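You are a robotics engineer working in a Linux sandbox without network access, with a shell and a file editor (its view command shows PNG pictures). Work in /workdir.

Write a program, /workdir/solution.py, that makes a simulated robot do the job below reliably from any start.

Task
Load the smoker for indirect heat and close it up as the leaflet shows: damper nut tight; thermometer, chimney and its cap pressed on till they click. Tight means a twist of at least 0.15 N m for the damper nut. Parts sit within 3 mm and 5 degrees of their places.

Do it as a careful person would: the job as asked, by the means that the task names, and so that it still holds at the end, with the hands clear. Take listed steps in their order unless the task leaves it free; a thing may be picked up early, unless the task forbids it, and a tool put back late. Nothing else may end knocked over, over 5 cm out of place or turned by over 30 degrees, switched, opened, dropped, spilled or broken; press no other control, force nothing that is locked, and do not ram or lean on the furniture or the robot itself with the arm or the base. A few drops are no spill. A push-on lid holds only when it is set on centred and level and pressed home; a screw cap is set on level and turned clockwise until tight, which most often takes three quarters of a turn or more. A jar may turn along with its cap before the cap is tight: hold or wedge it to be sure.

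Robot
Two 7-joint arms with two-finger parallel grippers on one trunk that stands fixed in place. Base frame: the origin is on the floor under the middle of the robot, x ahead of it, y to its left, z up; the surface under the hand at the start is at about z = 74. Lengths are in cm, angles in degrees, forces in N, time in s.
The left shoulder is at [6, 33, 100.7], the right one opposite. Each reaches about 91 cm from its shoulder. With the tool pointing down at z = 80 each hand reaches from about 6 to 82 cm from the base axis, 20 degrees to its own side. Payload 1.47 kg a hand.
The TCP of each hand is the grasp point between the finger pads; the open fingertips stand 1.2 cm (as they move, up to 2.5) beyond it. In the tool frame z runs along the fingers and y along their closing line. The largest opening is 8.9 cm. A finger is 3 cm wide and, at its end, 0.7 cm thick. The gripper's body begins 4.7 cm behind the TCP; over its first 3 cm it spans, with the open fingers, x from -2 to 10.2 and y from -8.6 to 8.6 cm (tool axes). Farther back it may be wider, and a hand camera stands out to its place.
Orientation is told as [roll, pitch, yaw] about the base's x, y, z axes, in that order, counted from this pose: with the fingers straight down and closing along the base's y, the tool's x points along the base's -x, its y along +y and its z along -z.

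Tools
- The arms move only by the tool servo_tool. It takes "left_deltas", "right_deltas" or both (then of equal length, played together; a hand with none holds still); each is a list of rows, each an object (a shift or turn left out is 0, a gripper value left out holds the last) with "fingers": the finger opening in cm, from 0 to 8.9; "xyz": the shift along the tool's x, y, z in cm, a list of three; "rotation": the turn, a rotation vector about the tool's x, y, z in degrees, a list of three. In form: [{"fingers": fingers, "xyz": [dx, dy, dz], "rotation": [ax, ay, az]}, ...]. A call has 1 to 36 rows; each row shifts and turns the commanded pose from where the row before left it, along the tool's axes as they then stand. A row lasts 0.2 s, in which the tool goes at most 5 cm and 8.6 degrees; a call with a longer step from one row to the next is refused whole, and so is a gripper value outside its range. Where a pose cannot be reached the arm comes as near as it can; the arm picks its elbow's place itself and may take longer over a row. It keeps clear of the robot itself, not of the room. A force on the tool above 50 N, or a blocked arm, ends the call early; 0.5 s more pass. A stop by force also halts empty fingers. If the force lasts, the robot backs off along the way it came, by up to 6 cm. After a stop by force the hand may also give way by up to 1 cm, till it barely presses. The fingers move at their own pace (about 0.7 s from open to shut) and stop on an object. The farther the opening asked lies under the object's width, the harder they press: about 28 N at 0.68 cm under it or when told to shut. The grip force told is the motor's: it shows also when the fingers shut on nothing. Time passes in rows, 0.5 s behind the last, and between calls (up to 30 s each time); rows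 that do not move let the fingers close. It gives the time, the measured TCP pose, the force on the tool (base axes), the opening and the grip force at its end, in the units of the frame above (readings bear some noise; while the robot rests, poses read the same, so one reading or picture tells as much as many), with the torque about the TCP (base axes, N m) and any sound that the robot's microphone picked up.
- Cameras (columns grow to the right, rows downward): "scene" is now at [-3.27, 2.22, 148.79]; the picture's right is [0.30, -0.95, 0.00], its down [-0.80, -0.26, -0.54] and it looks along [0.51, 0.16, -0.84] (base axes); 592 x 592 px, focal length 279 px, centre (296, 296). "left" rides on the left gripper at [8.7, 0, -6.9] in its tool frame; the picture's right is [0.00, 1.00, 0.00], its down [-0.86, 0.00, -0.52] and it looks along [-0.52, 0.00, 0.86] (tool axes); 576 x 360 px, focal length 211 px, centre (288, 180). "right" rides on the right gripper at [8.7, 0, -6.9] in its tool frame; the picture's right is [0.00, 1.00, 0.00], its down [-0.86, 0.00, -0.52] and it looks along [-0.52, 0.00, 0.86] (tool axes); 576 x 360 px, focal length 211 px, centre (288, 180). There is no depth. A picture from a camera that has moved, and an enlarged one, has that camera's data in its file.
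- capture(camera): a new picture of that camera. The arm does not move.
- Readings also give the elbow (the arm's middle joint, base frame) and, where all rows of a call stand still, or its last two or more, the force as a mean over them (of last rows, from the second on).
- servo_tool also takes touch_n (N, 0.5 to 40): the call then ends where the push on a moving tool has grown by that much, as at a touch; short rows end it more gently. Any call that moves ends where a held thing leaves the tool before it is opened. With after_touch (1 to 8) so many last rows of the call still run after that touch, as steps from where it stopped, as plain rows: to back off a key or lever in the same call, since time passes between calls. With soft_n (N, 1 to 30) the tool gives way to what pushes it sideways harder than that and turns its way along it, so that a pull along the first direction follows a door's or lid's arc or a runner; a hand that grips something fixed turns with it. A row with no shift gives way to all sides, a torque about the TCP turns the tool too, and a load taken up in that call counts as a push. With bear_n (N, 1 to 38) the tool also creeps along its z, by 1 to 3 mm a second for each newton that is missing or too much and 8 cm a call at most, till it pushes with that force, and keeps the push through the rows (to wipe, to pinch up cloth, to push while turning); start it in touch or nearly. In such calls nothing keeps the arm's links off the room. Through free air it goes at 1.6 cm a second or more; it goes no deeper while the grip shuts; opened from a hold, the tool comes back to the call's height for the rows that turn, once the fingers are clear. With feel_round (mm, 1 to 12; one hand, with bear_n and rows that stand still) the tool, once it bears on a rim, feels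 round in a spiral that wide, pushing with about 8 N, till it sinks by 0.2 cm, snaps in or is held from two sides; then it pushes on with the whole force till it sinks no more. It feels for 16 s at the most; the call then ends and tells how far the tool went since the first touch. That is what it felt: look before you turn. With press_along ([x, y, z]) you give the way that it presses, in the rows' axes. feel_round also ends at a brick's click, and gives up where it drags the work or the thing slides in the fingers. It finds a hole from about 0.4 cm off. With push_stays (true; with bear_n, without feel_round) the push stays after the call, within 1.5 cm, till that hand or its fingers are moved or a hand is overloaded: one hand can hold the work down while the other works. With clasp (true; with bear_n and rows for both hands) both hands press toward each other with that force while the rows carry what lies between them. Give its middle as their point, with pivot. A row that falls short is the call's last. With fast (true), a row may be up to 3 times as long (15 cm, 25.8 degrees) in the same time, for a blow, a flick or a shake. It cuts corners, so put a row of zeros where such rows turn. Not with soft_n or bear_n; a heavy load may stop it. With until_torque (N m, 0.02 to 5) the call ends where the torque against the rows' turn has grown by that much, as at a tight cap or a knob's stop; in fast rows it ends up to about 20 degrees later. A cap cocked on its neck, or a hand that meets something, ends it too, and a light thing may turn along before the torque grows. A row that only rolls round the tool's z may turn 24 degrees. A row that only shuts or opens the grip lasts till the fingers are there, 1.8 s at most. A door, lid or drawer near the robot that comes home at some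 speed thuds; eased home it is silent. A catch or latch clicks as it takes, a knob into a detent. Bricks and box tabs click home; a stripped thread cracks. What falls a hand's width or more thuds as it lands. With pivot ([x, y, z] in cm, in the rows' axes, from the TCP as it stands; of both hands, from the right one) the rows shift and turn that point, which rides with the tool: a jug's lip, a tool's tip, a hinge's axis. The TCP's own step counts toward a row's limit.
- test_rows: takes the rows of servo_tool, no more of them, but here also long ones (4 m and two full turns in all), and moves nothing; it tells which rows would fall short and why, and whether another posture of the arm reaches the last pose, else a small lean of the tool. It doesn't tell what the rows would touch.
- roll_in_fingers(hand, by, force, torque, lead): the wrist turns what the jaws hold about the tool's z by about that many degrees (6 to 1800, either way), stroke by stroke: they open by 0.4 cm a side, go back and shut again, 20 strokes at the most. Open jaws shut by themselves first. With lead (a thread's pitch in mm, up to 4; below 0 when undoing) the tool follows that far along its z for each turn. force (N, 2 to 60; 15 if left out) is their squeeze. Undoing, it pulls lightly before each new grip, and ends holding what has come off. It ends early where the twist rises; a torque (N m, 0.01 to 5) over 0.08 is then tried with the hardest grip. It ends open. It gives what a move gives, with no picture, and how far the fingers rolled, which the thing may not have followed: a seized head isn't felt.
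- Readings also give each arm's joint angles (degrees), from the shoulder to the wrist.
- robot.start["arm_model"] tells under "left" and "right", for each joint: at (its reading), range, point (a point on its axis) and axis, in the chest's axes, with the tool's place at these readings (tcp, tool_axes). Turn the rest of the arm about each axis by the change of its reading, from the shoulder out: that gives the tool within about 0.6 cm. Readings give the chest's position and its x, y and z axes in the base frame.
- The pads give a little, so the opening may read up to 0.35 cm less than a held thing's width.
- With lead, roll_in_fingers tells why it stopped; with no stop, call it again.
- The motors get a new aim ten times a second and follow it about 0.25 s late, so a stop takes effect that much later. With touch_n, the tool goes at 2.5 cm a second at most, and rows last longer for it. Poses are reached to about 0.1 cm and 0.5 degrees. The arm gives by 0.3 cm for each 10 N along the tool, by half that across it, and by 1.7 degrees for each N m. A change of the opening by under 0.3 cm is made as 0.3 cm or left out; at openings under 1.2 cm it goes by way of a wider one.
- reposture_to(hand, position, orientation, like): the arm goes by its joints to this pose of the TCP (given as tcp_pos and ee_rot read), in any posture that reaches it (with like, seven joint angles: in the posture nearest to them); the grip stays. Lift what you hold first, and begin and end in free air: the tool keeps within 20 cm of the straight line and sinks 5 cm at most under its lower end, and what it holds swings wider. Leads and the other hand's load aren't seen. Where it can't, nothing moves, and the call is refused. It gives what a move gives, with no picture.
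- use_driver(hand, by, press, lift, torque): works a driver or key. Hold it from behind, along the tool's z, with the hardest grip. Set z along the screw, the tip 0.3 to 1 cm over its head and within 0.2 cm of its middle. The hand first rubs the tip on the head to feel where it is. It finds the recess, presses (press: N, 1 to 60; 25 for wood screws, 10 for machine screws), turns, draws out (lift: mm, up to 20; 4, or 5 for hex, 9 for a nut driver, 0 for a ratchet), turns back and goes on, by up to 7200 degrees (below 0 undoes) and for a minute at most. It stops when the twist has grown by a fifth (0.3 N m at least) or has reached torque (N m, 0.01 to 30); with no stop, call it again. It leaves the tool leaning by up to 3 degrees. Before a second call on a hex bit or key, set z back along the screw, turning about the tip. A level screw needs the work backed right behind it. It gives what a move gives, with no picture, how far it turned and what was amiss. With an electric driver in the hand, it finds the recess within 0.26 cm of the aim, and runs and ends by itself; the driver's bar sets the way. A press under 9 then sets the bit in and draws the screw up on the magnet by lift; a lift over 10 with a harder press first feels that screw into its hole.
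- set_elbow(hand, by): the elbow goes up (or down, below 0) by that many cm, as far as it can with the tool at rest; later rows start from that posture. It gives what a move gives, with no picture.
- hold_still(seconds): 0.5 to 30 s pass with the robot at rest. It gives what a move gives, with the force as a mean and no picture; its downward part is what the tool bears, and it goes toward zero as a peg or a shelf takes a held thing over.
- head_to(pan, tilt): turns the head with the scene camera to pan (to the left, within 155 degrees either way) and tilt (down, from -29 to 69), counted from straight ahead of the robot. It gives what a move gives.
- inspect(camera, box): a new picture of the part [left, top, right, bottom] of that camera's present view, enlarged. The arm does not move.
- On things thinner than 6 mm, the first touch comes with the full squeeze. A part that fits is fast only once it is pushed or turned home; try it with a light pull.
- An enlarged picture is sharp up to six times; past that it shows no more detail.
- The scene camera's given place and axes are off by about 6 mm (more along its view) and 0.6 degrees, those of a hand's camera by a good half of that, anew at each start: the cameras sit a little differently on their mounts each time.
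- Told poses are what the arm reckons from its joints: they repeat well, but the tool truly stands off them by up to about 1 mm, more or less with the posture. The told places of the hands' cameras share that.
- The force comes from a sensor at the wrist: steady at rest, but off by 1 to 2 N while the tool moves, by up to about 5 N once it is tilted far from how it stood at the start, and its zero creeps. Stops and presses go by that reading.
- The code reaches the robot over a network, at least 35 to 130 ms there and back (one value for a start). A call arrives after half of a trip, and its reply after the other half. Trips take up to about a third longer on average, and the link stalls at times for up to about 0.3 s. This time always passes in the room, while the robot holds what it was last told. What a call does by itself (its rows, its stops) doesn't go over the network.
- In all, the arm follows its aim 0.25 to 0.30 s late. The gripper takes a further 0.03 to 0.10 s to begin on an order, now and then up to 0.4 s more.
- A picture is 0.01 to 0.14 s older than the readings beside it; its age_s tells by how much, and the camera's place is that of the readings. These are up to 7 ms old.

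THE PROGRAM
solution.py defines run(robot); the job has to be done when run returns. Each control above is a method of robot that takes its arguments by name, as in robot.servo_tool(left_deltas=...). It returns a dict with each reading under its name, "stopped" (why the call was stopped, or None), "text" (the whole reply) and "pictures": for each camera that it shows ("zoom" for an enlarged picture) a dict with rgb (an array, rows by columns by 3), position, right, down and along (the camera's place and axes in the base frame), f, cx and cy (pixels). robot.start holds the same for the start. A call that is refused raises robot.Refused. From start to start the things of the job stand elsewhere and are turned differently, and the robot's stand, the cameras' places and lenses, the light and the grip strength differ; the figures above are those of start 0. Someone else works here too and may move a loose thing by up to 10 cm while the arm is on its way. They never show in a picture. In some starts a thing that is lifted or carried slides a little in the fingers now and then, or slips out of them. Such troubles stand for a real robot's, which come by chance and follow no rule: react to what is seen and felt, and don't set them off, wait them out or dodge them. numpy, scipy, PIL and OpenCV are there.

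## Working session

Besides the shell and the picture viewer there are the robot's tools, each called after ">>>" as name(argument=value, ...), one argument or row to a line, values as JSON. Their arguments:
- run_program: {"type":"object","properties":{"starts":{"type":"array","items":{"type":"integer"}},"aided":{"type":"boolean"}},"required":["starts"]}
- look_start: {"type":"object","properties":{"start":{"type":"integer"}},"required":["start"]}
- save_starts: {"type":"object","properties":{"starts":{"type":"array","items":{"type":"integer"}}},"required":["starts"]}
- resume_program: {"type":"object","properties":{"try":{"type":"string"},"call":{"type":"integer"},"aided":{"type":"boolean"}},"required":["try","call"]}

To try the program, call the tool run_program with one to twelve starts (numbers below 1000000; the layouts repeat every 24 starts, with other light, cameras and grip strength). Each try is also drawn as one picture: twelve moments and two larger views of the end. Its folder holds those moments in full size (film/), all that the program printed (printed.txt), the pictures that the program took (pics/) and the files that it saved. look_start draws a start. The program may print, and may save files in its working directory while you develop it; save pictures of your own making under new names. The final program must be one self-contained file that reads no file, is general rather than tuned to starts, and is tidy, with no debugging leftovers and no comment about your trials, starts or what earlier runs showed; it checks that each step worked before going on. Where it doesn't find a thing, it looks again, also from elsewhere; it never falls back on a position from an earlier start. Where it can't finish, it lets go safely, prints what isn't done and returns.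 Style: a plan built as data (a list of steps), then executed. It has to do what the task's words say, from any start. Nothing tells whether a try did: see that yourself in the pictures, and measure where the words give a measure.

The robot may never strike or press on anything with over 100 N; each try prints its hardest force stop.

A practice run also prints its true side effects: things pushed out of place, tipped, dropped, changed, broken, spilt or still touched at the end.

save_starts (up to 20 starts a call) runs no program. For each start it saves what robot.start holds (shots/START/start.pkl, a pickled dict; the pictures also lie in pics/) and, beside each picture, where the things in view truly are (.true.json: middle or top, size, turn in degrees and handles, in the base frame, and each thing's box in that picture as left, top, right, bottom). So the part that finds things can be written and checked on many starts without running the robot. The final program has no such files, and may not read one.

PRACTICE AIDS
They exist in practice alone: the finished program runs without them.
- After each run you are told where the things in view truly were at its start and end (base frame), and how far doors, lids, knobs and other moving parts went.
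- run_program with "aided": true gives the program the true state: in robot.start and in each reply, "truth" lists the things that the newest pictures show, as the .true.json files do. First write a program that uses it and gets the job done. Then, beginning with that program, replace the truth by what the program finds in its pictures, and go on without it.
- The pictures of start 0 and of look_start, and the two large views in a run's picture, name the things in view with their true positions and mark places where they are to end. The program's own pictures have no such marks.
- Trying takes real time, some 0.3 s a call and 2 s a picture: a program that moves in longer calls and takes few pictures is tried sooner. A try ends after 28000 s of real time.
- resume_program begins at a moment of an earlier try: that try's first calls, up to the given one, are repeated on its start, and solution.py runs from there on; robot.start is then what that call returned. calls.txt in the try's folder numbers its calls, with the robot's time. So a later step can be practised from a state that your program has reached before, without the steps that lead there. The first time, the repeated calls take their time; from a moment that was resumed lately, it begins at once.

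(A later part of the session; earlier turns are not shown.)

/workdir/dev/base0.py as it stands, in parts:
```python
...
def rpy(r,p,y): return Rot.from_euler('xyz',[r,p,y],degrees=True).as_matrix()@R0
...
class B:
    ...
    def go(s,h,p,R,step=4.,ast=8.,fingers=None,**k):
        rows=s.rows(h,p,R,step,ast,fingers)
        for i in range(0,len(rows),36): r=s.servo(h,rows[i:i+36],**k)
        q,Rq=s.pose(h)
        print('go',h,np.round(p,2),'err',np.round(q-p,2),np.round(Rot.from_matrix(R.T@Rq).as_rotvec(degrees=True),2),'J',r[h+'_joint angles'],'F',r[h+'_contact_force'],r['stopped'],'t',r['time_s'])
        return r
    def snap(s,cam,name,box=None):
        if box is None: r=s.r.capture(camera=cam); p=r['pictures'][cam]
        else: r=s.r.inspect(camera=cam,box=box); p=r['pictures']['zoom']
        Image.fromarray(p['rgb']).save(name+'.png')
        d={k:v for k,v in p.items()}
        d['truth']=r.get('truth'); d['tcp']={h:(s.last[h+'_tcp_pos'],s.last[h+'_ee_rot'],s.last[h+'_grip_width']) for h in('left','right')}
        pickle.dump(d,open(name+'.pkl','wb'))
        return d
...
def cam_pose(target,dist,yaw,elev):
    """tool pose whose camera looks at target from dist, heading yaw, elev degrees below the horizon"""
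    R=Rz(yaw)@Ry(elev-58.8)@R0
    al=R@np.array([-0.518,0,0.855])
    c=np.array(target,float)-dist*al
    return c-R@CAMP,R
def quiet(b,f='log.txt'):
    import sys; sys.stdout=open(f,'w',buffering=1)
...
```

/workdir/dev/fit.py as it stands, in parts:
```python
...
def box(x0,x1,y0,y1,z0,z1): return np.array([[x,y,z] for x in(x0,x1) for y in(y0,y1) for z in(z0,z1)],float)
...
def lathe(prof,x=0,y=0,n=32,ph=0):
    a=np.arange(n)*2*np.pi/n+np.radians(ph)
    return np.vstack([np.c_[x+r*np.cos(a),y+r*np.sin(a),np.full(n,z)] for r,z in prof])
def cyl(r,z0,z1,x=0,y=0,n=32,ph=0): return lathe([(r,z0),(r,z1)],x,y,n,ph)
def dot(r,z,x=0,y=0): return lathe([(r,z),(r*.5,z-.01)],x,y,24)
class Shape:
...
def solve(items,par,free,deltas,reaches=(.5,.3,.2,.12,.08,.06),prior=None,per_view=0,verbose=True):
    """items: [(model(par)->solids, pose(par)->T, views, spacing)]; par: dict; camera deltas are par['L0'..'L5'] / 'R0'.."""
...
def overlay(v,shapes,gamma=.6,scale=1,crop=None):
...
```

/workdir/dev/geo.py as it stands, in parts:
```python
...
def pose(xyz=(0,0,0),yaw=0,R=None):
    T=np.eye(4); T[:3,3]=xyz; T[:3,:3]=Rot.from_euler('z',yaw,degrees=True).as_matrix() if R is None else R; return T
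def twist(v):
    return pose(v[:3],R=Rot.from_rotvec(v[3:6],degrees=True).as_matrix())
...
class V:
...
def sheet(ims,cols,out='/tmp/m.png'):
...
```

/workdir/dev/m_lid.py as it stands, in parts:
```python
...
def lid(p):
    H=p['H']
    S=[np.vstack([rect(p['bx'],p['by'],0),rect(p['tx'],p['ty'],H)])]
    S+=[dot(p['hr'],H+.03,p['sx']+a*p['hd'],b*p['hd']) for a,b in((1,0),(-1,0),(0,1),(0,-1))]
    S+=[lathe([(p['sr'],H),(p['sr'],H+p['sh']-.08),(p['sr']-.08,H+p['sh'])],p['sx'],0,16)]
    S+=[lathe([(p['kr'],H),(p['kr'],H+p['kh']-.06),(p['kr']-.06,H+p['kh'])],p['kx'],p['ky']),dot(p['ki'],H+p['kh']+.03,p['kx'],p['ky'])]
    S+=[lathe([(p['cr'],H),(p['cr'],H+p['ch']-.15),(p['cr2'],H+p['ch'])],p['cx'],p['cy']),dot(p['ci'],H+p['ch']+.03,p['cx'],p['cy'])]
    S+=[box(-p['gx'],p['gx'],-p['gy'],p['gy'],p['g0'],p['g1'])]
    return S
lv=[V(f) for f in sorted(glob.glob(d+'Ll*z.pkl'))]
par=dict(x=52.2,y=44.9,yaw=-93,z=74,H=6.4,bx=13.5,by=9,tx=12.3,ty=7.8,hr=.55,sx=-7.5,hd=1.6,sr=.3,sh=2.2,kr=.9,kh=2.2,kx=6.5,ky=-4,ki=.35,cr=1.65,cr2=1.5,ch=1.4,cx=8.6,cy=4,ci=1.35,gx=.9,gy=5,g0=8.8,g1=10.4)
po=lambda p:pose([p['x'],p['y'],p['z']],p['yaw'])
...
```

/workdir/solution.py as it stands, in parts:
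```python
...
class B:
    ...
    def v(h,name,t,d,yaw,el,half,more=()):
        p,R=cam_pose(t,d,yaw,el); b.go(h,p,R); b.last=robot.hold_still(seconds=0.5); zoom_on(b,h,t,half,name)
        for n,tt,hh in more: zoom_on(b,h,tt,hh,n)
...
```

View /tmp/m.png

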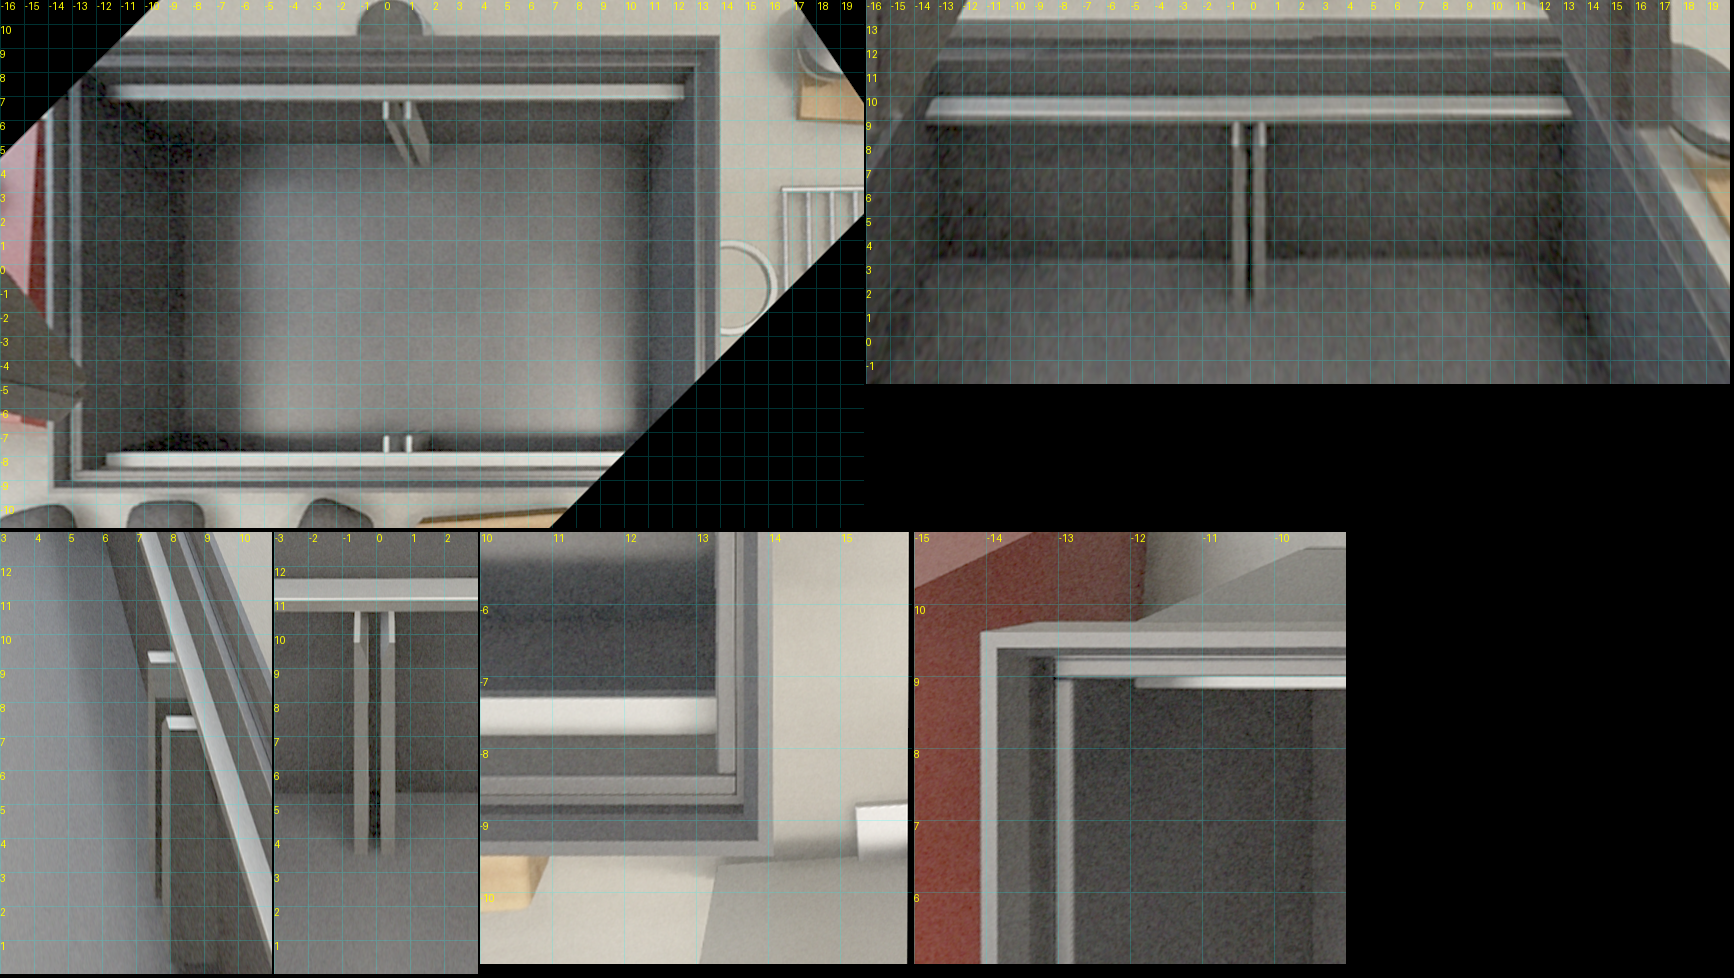

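```bash
cd /workdir; cat > dev/m_box.py <<'E'
from fit import *
import glob,json
import m_lid
d='runs/008_start0/'
def ringwall(prof):
    """four mitred walls from (half x, half y, z) corners of the cross-section"""
    out=[]
    for s in(1,-1):
        out.append(np.array([[s*a,t*b,z] for a,b,z in prof for t in(1,-1)]))
        out.append(np.array([[t*a,s*b,z] for a,b,z in prof for t in(1,-1)]))
    return out
def fbox(p):
    W=lambda o,z:(p['ox']-o,p['oy']-o,z)
    S=ringwall([W(0,p['l0']),W(0,p['top']),W(p['t1'],p['top']),W(p['t2'],p['l1']),W(p['t2'],p['l0'])])
    S+=ringwall([W(p['w0'],p['b0']),W(p['w0'],p['wt']),W(p['w1'],p['wt']),W(p['w1'],p['b0'])])
    ix,iy=p['ox']-p['w1'],p['oy']-p['w1']
    S+=[box(-ix,ix,-iy,iy,p['b0'],p['fl'])]
    for s in(1,-1):
        S+=[box(-p['rx'],p['rx'],s*p['ry'],s*iy,p['r0'],p['r1'])]
        for t in(1,-1):
            S+=[np.array([[t*x+p['gc'],s*y,z] for y in(p['gy'],iy) for x,z in((p['g0'],p['fl']),(p['g1'],p['fl']),(p['g1'],p['gt']),(p['g2'],p['gt']),(p['g0'],p['gm']))])]
    S+=[cyl(p['Rr'],p['R0_'],p['R1_'],p['Rx'],0),dot(p['Ri'],p['R1_']+.03,p['Rx'],0)]
    return S
bv=[V(f) for f in sorted(glob.glob(d+'[LR]b*z.pkl'))+[d+'Rr0z.pkl']]
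bv+=[V('runs/006_start0/ring_bz.pkl'),V('runs/005_start0/ring_az.pkl')]
par=dict(X=50.6,Y=12.95,Yaw=-90,ox=14.05,oy=9.55,top=12.3,l0=10.7,l1=11.8,t1=.2,t2=.45,w0=.55,w1=.82,wt=11.3,b0=2.8,fl=3.2,rx=13.2,ry=8.1,r0=9.1,r1=9.4,gc=0,gy=7.3,g0=.2,g1=.6,g2=.45,gt=8.7,gm=8.1,Rr=2.5,Ri=2.1,R0_=6.4,R1_=7,Rx=16.2)
po=lambda p:pose([p['X'],p['Y'],74],p['Yaw'])
D={'L':[.02,-.08,0,-.05,.07,.2],'R':[0]*6}
if __name__=='__main__':
    cam=[h+str(i) for h in'LR' for i in range(6)]
    par=solve([(fbox,po,bv,.4)],par,['X','Y','Yaw']+cam,D,(.5,.4,.3,.2))
    S=Shape(fbox(par),.25)
    sheet([overlay(v,[(S,po(par))],.45) for v in bv if any(n in v.name for n in('Lb2c3','Lb0c1','Lb4g1','Lb2g0','Rb2z','ring_b','ring_a','Rb0z','Lb6c2'))],3)
E
time python3 dev/m_box.py
```

```text
n 29079 med 0.0525 X=50.57 Y=13.00 Yaw=-90.41 L0=0.19 L1=0.02 L2=-0.02 L3=0.15 L4=-0.24 L5=0.58 R0=0.14 R1=-0.08 R2=-0.17 R3=-0.12 R4=-0.14 R5=0.82
real	0m8.656s
user	0m8.476s
sys	0m0.489s
```

View /tmp/m.png

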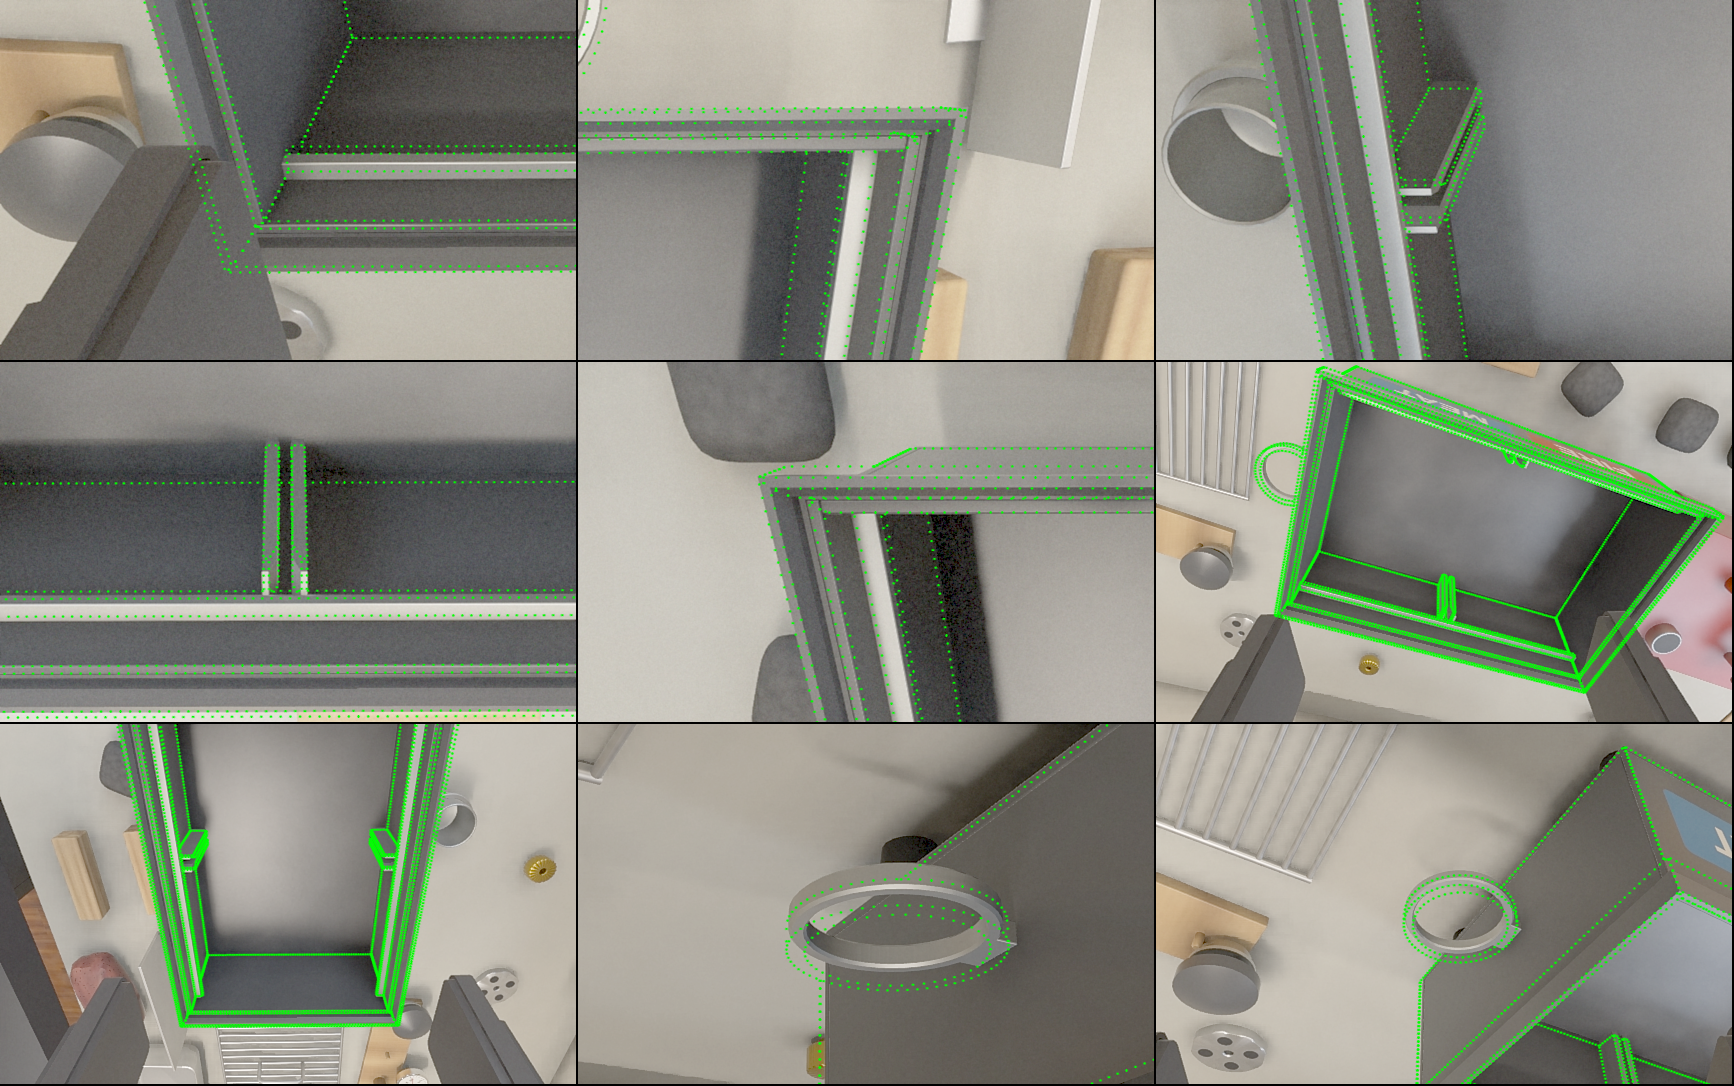

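```bash
cd /workdir; sed -i "s/S=\[np.vstack(\[rect(p\['bx'\],p\['by'\],0),/S=[np.vstack([rect(p['bx'],p['by'],0),rect(p['bx'],p['by'],p['sk']),/; s/par=dict(x=52.2/par=dict(sk=.6,x=52.2/" dev/m_lid.py
cat > /tmp/t.py <<'E'
import sys; sys.path.insert(0,'dev')
from m_box import *
from m_lid import lid,lv
lp=dict(m_lid.par); lp.update(x=52.3,yaw=-93.4,H=6.15,tx=12.35,ty=7.85,sh=2.1,kh=2,kx=6.6,ky=-4.2,ki=.28,cr=1.6,cr2=1.45,ch=1.3,cx=8.8,gx=.85,gy=4.9,g1=10.3)
lp={'l_'+k:v for k,v in lp.items()}
un=lambda p:{k[2:]:v for k,v in p.items() if k.startswith('l_')}
par.update(lp); par.update(Y=13,Yaw=-90.2,r1=9.65,r0=9.3,R1_=6.5,R0_=5.95,gt=8.9,gm=8.3,wt=11.4,l1=11.9)
items=[(fbox,po,bv,.6),(lambda p:lid(un(p)),lambda p:m_lid.po(un(p)),lv,.5)]
fr=[k for k in par if k not in('l_z','l_bx','l_by','top','ox','oy','gc')]+[h+str(i) for h in'LR' for i in range(6)]
par=solve(items,par,fr,D,(.25,.2,.15,.1))
par=solve(items,par,fr+['top','ox','oy'],D,(.12,.1,.07,.05),per_view=.06)
pickle.dump(par,open('dev/par_box.pkl','wb'))
print(np.round([[par[k[:-1]+str(i)] for i in range(6)] for k in par if k.startswith('v[') and k.endswith('0')],2).std(0))
S=Shape(fbox(par),.25)
sheet([overlay(v,[(S,po(par))],.45) for v in bv if any(n in v.name for n in('Lb2c3','Lb0c1','Lb4g1','Lb2g0','ring_b','Lb6c2'))],3)
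E
time python3 /tmp/t.py
```

```text
n 25185 med 0.0281 X=50.58 Y=13.00 Yaw=-90.38 l0=11.09 l1=12.25 t1=0.13 t2=0.40 w0=0.58 w1=0.85 wt=11.45 b0=2.57 fl=2.97 rx=13.16 ry=8.09 r0=9.73 r1=9.76 gy=7.40 g0=0.18 g1=0.62 g2=0.40 gt=9.33 gm=8.60 Rr=2.43 Ri=2.12 R0_=6.07 R1_=6.57 Rx=16.25 l_sk=1.13 l_x=52.31 l_y=44.86 l_yaw=-93.85 l_H=6.19 l_tx=12.36 l_ty=7.86 l_hr=0.54 l_sx=-7.50 l_hd=1.61 l_sr=0.28 l_sh=2.08 l_kr=0.90 l_kh=1.98 l_kx=6.59 l_ky=-4.21 l_ki=0.28 l_cr=1.59 l_cr2=1.47 l_ch=1.29 l_cx=8.80 l_cy=3.99 l_ci=1.33 l_gx=0.83 l_gy=4.91 l_g0=8.79 l_g1=10.25 L0=0.14 L1=0.04 L2=-0.05 L3=0.07 L4=-0.16 L5=0.60 R0=0.22 R1=-0.09 R2=-0.08 R3=-0.19 R4=-0.30 R5=0.73
n 24551 med 0.0186 X=50.56 Y=13.03 Yaw=-90.21 l0=11.06 l1=12.32 t1=0.10 t2=0.39 w0=0.58 w1=0.84 wt=11.49 b0=2.55 fl=2.99 rx=13.16 ry=8.08 r0=9.80 r1=9.80 gy=7.39 g0=0.18 g1=0.62 g2=0.40 gt=9.32 gm=8.58 Rr=2.42 Ri=2.11 R0_=6.08 R1_=6.60 Rx=16.29 l_sk=1.22 l_x=52.31 l_y=44.88 l_yaw=-93.69 l_H=6.18 l_tx=12.36 l_ty=7.86 l_hr=0.55 l_sx=-7.50 l_hd=1.61 l_sr=0.29 l_sh=2.11 l_kr=0.90 l_kh=2.00 l_kx=6.60 l_ky=-4.20 l_ki=0.28 l_cr=1.59 l_cr2=1.46 l_ch=1.32 l_cx=8.80 l_cy=4.00 l_ci=1.35 l_gx=0.87 l_gy=4.94 l_g0=8.82 l_g1=10.18 L0=0.13 L1=0.02 L2=-0.04 L3=0.02 L4=-0.12 L5=0.43 R0=0.14 R1=0.08 R2=-0.11 R3=0.07 R4=-0.13 R5=0.62 top=12.32 ox=14.03 oy=9.53
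[0.01160145 0.01160145 0.02031882 0.03676935 0.02718695 0.01899159]
real	0m17.629s
user	0m19.551s
sys	0m0.640s
```

View /tmp/m.png

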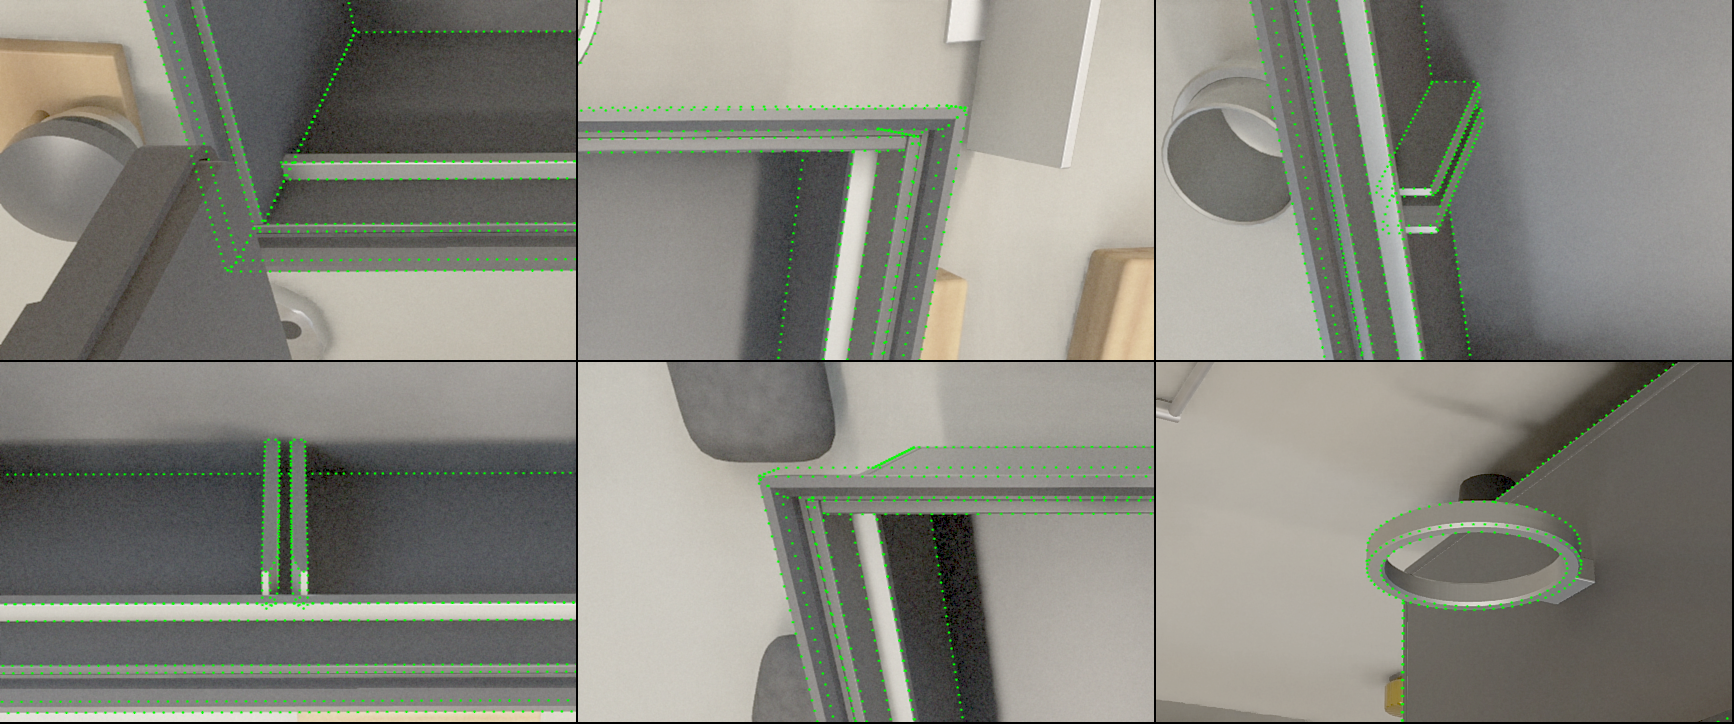

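```bash
cd /workdir
cat > dev/m_rest.py <<'E'
from fit import *
from m_box import ringwall
import glob
d='runs/008_start0/'; d5='runs/005_start0/'; d6='runs/006_start0/'
D={'L':[.13,.02,-.04,.02,-.12,.43],'R':[.14,.08,-.11,.07,-.13,.62]}
G=lambda *p:[V(f) for q in p for f in sorted(glob.glob(q+'z.pkl'))]
po=lambda p:pose([p['x'],p['y'],p['z']],p['yaw'])@twist([0,0,0,p.get('rx',0),p.get('ry',0),0])
def rrect(hx,hy,r,z):
    a=np.radians(np.arange(0,91,15)); return np.vstack([np.c_[sx*(hx-r+r*np.cos(a)),sy*(hy-r+r*np.sin(a)),a*0+z] for sx in(1,-1) for sy in(1,-1)])
def sup(a,b,c,e1,e2,n=24):
    f=lambda t,e:np.sign(t)*abs(t)**e; u=np.arange(n)*2*np.pi/n; P=[]
    for v in np.radians([-80,-60,-40,-20,0,20,40,60,80]): P.append(np.c_[a*f(np.cos(v),e1)*f(np.cos(u),e2),b*f(np.cos(v),e1)*f(np.sin(u),e2),u*0+c+c*f(np.sin(v),e1)])
    return np.vstack(P)
def basket(p):
    S=ringwall([(5.4-o,7.75-o,z) for o in(0,p['w']) for z in(0,p['h'])])+[box(-5.3,5.3,-7.6,7.6,0,p['fl'])]
    S+=[box(-p['d'],p['d'],-7.5,7.5,0,p['h2'])]+[box(-5.2,5.2,s*p['dy']-p['d'],s*p['dy']+p['d'],0,p['h2']) for s in(1,-1)]
    return S+[box(-p['tx'],p['tx'],-p['ty'],p['ty'],1,p['th'])]
def pan(p): return [np.vstack([rrect(p['a'],p['b'],p['r'],p['h']),rrect(p['a0'],p['b0'],p['r0'],0)]),np.vstack([rrect(p['a']-p['w'],p['b']-p['w'],p['r']-p['w'],p['h']+.03),rrect(2,2,1,p['h'])])]
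def baffle(p): return [box(-p['t'],p['t'],-p['b'],p['b'],p['z0'],p['h']),box(-p['fx'],p['fx'],-p['fy'],p['fy'],0,p['fz'])]
def rod(a,b,r):
    a,b=np.array(a,float),np.array(b,float); u=(b-a)/np.linalg.norm(b-a); e=np.cross(u,[0,0,1] if abs(u[2])<.9 else [1,0,0]); e/=np.linalg.norm(e); t=np.arange(12)*np.pi/6
    c=r*(np.outer(np.cos(t),e)+np.outer(np.sin(t),np.cross(u,e))); return np.vstack([a+c,b+c])
def grate(p):
    S=[rod([i*p['s'],-p['y1'],p['z1']],[i*p['s'],p['y1'],p['z1']],p['r1']) for i in range(-9,10)]
    S+=[rod([-p['a'],s*p['b'],p['z2']],[p['a'],s*p['b'],p['z2']],p['r2']) for s in(1,-1)]
    return S+[rod([0,-p['hy']+.7,p['hz']],[0,p['hy']-.7,p['hz']],p['hr'])]+[rod([0,s*p['hy'],.3],[0,s*p['hy'],p['hz']-.7],p['hr']) for s in(1,-1)]
M={
'basket':(basket,dict(x=30.15,y=60.4,z=74,yaw=-84.3,w=.3,h=2.2,fl=.3,d=.15,h2=1.8,dy=2.53,tx=.15,ty=1.8,th=6),G(d+'Lk?',d5+'bas_*'),.3,()),
'briq':(lambda p:[sup(p['a'],p['a'],p['c'],p['e1'],p['e2'])],dict(x=29.25,y=33.8,z=74,yaw=15,a=2.1,c=1.4,e1=.6,e2=.5),G(d+'Lq?',d5+'briq_*'),.3,()),
'stick':(lambda p:[box(-p['a'],p['a'],-p['b'],p['b'],0,p['h'])],dict(x=29.85,y=8.1,z=74,yaw=1,a=1.15,b=4.45,h=2.35),G(d+'Rs?'),.3,()),
'meat':(lambda p:[sup(p['a'],p['b'],p['c'],p['e1'],p['e2'])],dict(x=29.05,y=-7.7,z=74,yaw=11,a=2.85,b=6,c=2,e1=.7,e2=.6),G(d+'Rm?',d5+'baf_*'),.3,()),
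'baffle':(baffle,dict(x=36.25,y=-7.3,z=74,yaw=4,t=.13,b=8,z0=0,h=6.4,fx=1.3,fy=4.5,fz=.3),G(d+'Rf?',d5+'baf_*'),.3,('z0',)),
'pan':(pan,dict(x=32.95,y=-25.1,z=74,yaw=-1,a=5.4,b=7.75,r=1.2,h=4.2,a0=5,b0=7.3,r0=1,w=.15),G(d+'Rp?',d5+'pan_*'),.3,()),
'grate':(grate,dict(x=49.35,y=-21.7,z=74,yaw=-89,s=1.42,y1=8.3,z1=.25,r1=.15,a=13,b=8.35,z2=.2,r2=.2,hy=3,hz=3.5,hr=.3),G(d+'Rgg?',d+'Rgh?',d5+'grate_*'),.6,('y1',)),
'cup':(lambda p:[cyl(p['r'],0,p['h']),cyl(p['R'],p['a'],p['b']),dot(p['ri'],p['h']+.03)],dict(x=64.75,y=14.3,z=74,yaw=0,r=2,h=4.5,R=2.4,a=2.2,b=2.5,ri=1.85),G(d+'Lu?',d5+'far_a',d+'Lb2g0',d+'Lb4g0'),.3,('yaw',)),
'damper':(lambda p:[cyl(p['r'],0,p['h'],n=12,ph=p['ph'])]+[dot(p['hr'],p['h']+.03,a*p['hd'],b*p['hd']) for a,b in((1,0),(-1,0),(0,1),(0,-1))]+[dot(p['ri'],p['h']+.03)],dict(x=75.85,y=-7.5,z=74,yaw=-65,r=2.6,h=.8,ph=0,hr=.55,hd=1.6,ri=.38),G(d+'Rd0',d6+'dam_?'),.3,()),
'nut':(lambda p:[cyl(p['r'],p['a'],p['h']),cyl(p['r0'],0,p['a']),dot(p['ri'],p['h']+.03)],dict(x=75.85,y=8.6,z=74,yaw=0,r=1.25,h=1.6,a=.4,r0=.8,ri=.3),G(d+'[LR]n?',d6+'cap_b'),.3,('yaw',)),
'thermo':(lambda p:[cyl(p['r'],p['a'],p['b']),cyl(p['R'],p['b'],p['h']),cyl(p['rs'],0,p['a'],n=12),dot(p['ri'],p['h']+.03)],dict(x=67.35,y=-22.8,z=74,yaw=0,r=1.9,a=1.7,b=2.85,R=2,h=3.05,rs=.25,ri=1.8),G(d6+'th_?',d5+'rack_*'),.3,('yaw',)),
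'cap':(lambda p:[cyl(p['r0'],0,p['a']),cyl(p['r1'],p['a'],p['b']),cyl(p['r2'],p['b'],p['c']),lathe([(p['R'],p['c']),(p['R'],p['d']),(p['rt'],p['h'])])],dict(x=65.35,y=-10.8,z=74.8,yaw=0,r0=1.6,a=.8,r1=1.9,b=1.0,r2=1.2,c=1.9,R=2.3,d=2.5,rt=.4,h=3.5),G(d6+'cap_?',d5+'rack_*',d5+'ring_a'),.3,('yaw',)),
'pipe':(lambda p:[cyl(p['r'],-p['h'],p['h']),dot(p['ri'],p['h']+.03),dot(p['ri'],p['h']+.03)*[1,1,-1]],dict(x=75.75,y=44.2,z=75.9,yaw=-37,ry=90,r=1.9,h=2.8,ri=1.65),G(d+'Lp?',d5+'far_b'),.3,('ry',)),
'board':(lambda p:[box(-p['a'],p['a'],-p['b'],p['b'],0,p['h']),cyl(p['r'],0,p['H'],p['x1']),cyl(p['r2'],0,p['h2'],p['x2'],n=12),cyl(p['r2'],0,p['h2'],p['x3'],n=12)],dict(x=63.75,y=-22.1,z=74,yaw=-94,a=12,b=2.5,h=.8,r=.9,H=3,x1=3,r2=.25,h2=1.8,x2=-3,x3=-9),G(d6+'th_?',d6+'cap_?',d5+'rack_*',d5+'grate_a'),.3,()),
}
if __name__=='__main__':
    import sys; ims=[]
    for n in sys.argv[1:]:
        mod,par,vs,sp,fix=M[n]; print(n,end=' ')
        par=solve([(mod,po,vs,sp)],par,['x','y'],D,(.4,.25),verbose=False)
        par=solve([(mod,po,vs,sp)],par,[k for k in M[n][1] if k not in fix+('z',)],D,(.3,.2,.15,.1,.07),per_view=.04)
        S=Shape(mod(par),.25)
        for v in (vs[0],vs[1],vs[-1]):
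            im=overlay(v,[(S,po(par))],.6,1.5,20); s=min(290/max(im.shape[1],1),230/max(im.shape[0],1))
            if im.size: ims.append(cv2.resize(im,None,fx=s,fy=s,interpolation=cv2.INTER_AREA))
    sheet(ims,6)
E
time python3 dev/m_rest.py basket briq stick meat baffle pan grate cup damper nut thermo cap pipe board
```

```text
basket n 3074 med 0.0134 x=30.16 y=60.41 yaw=-84.39 w=0.30 h=2.15 fl=0.30 d=0.11 h2=1.57 dy=2.49 tx=0.08 ty=1.60 th=5.91
briq n 276 med 0.0113 x=29.27 y=33.79 yaw=14.66 a=2.15 c=1.40 e1=0.69 e2=0.47
stick n 322 med 0.0085 x=30.07 y=8.06 yaw=1.15 a=1.17 b=4.47 h=2.17
meat n 525 med 0.024 x=29.09 y=-7.60 yaw=10.83 a=2.83 b=5.97 c=1.96 e1=0.58 e2=0.63
baffle n 1459 med 0.0105 x=36.28 y=-7.28 yaw=3.36 t=0.12 b=7.94 h=6.35 fx=1.25 fy=4.66 fz=0.27
pan n 2105 med 0.0138 x=32.94 y=-24.92 yaw=-1.34 a=5.34 b=7.68 r=1.15 h=4.21 a0=4.87 b0=7.29 r0=1.07 w=0.12
grate n 10107 med 0.0163 x=49.32 y=-21.62 yaw=-89.43 s=1.41 z1=0.31 r1=0.16 a=12.85 b=8.36 z2=0.21 r2=0.16 hy=2.99 hz=3.57 hr=0.22
cup n 657 med 0.014 x=64.79 y=14.27 r=1.96 h=4.40 R=2.30 a=2.24 b=2.66 ri=1.80
damper n 586 med 0.0157 x=75.97 y=-7.32 yaw=-65.16 r=2.64 h=0.73 ph=0.20 hr=0.55 hd=1.61 ri=0.41
nut n 292 med 0.0169 x=75.80 y=8.64 r=1.31 h=1.63 a=0.59 r0=0.70 ri=0.32
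thermo n 455 med 0.0189 x=67.35 y=-22.71 r=1.95 a=2.05 b=2.97 R=2.03 h=3.10 rs=0.12 ri=1.89
cap n 666 med 0.0159 x=65.39 y=-10.75 r0=1.38 a=0.96 r1=1.96 b=1.17 r2=1.24 c=1.95 R=2.36 d=2.76 rt=0.48 h=3.56
pipe n 280 med 0.0097 x=75.98 y=44.14 yaw=-36.34 r=1.95 h=2.73 ri=1.64
board n 1000 med 0.0098 x=63.69 y=-21.94 yaw=-93.94 a=11.94 b=2.66 h=0.70 r=0.89 H=2.96 x1=3.03 r2=0.24 h2=1.79 x2=-2.86 x3=-9.26
real	0m9.723s
user	0m11.849s
sys	0m0.593s
```

View /tmp/m.png

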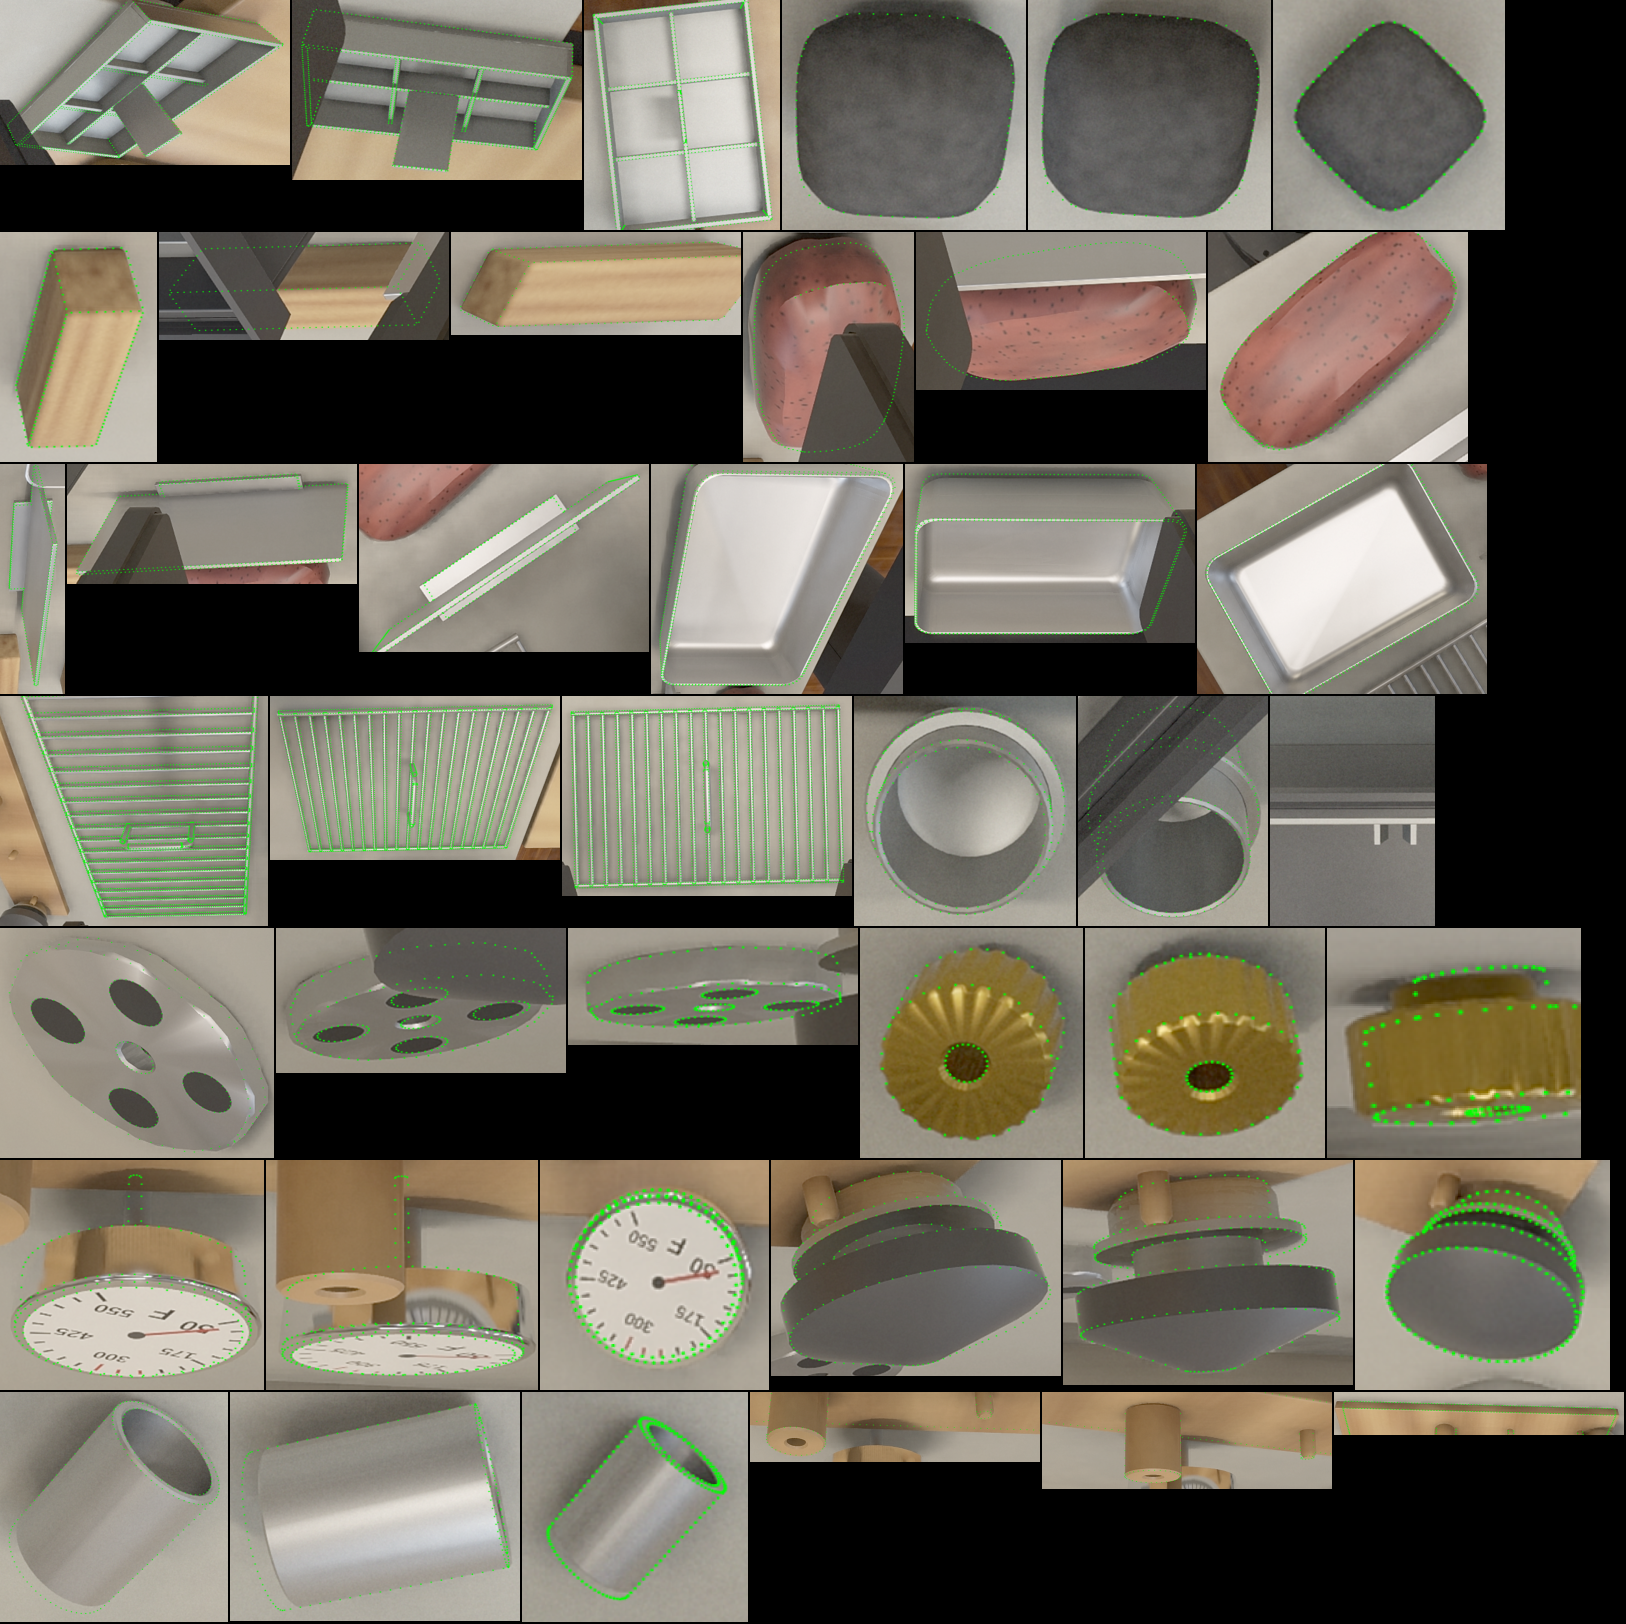

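```bash
cd /workdir
cat dev/base0.py - > solution.py <<'E'
def run(robot):
    b=B(robot); quiet(b)
    b.go('left',[35,45,110],rpy(0,0,0))
    for i,z in enumerate((114,104)):
        for j,y in enumerate((18,-1)):
            p,R=cam_pose([84,y,z],24,10,8); b.go('right',p,R)
            b.snap('right',f'leaf{i}{j}')
            for k,x in enumerate((140,240,340)):
                b.snap('right',f'leaf{i}{j}_{k}',[x-48,110,x+112,210])
    b.go('right',[45,-15,105],rpy(0,0,0))
    # fingers over the bare table, and the truth of the small parts
    b.go('right',[62,-20,100],rpy(0,-10,0))
    robot.head_to(pan=150,tilt=0); b.snap('scene','away')
    b.go('left',[62,35,100],rpy(0,-10,0)); b.snap('left','l'); d=b.snap('right','r')
    for t in d['truth']: print(t)
E
```

```text
(no output)
```

>>> run_program(
  starts=[0],
  aided=true,
)

```text
start 0: the program ran to its end; ended at 27 s after 28 calls; force stops 0; side effects: none; picture: runs/009_start0/film.png
truly, at the start (base frame, cm): smoker firebox middle [50.5, 10.6, 80.1], turned -90.0 degrees; charcoal basket middle [30.1, 60.4, 77.0], turned -84.0 degrees; charcoal briquette middle [36.4, 35.7, 75.4], turned -76.0 degrees; charcoal briquette middle [29.2, 33.8, 75.4], turned 15.0 degrees; charcoal briquette middle [26.5, 27.4, 75.4], turned 84.0 degrees; charcoal briquette middle [68.2, 41.5, 75.4], turned -95.0 degrees; charcoal briquette middle [36.8, 28.1, 75.4], turned -90.0 degrees; charcoal briquette middle [36.6, 18.4, 75.4], turned -114.0 degrees; hickory stick middle [29.8, 8.1, 75.2], turned 1.0 degrees; hickory stick middle [36.8, 8.7, 75.2], turned 4.0 degrees; heat baffle middle [36.2, -7.3, 77.2], turned 4.0 degrees; drip pan middle [32.9, -25.1, 76.1], turned -1.0 degrees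; cooking grate middle [49.3, -21.7, 75.9], turned -89.0 degrees; peppered brisket piece middle [29.0, -7.7, 76.0], turned 11.0 degrees; smoker lid middle [52.2, 44.9, 79.2], turned -93.0 degrees; vent damper middle [75.8, -7.5, 74.4], turned -65.0 degrees
truly, at the end (base frame, cm): smoker firebox middle [50.5, 10.6, 80.1], turned -90.0 degrees; charcoal briquette middle [68.2, 41.5, 75.4], turned -95.0 degrees; cooking grate middle [49.3, -21.7, 75.9], turned -89.0 degrees; smoker lid middle [52.2, 44.9, 79.2], turned -93.0 degrees; vent damper middle [75.8, -7.5, 74.4], turned -65.0 degrees; grease cup middle [64.7, 14.3, 76.2], turned 72.0 degrees; damper nut middle [75.8, 8.6, 74.8], turned -53.0 degrees; lid thermometer middle [67.3, -22.8, 75.5], turned -116.0 degrees; chimney pipe middle [75.7, 44.2, 75.9], turned 53.0 degrees; chimney cap middle [65.3, -10.8, 76.6], turned 73.0 degrees; fittings board middle [63.7, -22.1, 75.5], turned -94.0 degrees; leaflet middle [83.9, 10.6, 106.0], turned -92.0 degrees; black plug middle [59.5, -44.9, 74.7], turned -90.0 degrees; black plug middle [59.5, -50.0, 74.7], turned -90.0 degrees; black lead middle [50.0, -47.5, 74.3]; white plug middle [59.5, -57.1, 74.7], turned -90.0 degrees
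```

```bash
cd /workdir; tail -16 runs/009_start0/log.txt | grep -E "cup|nut|therm|chim|board|leaflet" | cut -c1-190; python3 - <<'E'
import sys,glob; sys.path.insert(0,'dev')
from fit import *
ims=[]
for f in sorted(glob.glob('runs/009_start0/leaf??_?.png')):
    im=Image.open(f).rotate(180).resize((384,240)); im=Image.fromarray((255*(np.asarray(im)/255.)**.6).astype(np.uint8)); ImageDraw.Draw(im).text((2,2),f[-12:],fill=(0,0,255)); ims.append(im)
sheet(ims,4)
E
```

```text
{'name': 'grease cup', 'centre': [64.7, 14.3, 76.2], 'size': [4.7, 4.7, 4.5], 'yaw': 72.0, 'tilt': 0, 'foot_top_z': [74.0, 78.5]}
{'name': 'damper nut', 'centre': [75.8, 8.6, 74.8], 'size': [2.6, 2.6, 1.6], 'yaw': -53.0, 'tilt': 0, 'foot_top_z': [74.0, 75.6]}
{'name': 'lid thermometer', 'centre': [67.3, -22.8, 75.5], 'size': [4.4, 4.4, 3.1], 'yaw': -116.0, 'tilt': 0, 'foot_top_z': [74.0, 77.1]}
{'name': 'chimney pipe', 'centre': [75.7, 44.2, 75.9], 'size': [3.9, 3.9, 5.2], 'yaw': 53.0, 'tilt': 90, 'foot_top_z': [74.0, 77.9]}
{'name': 'chimney cap', 'centre': [65.3, -10.8, 76.6], 'size': [4.8, 4.8, 3.6], 'yaw': 73.0, 'tilt': 2, 'foot_top_z': [74.7, 78.5]}
{'name': 'fittings board', 'centre': [63.7, -22.1, 75.5], 'size': [25.0, 5.6, 3.0], 'yaw': -94.0, 'tilt': 0, 'foot_top_z': [74.0, 77.0]}
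{'name': 'leaflet', 'centre': [83.9, 10.6, 106.0], 'size': [42.0, 9.5, 30.0], 'yaw': -92.0, 'tilt': 0, 'foot_top_z': [91.0, 121.0]}
```

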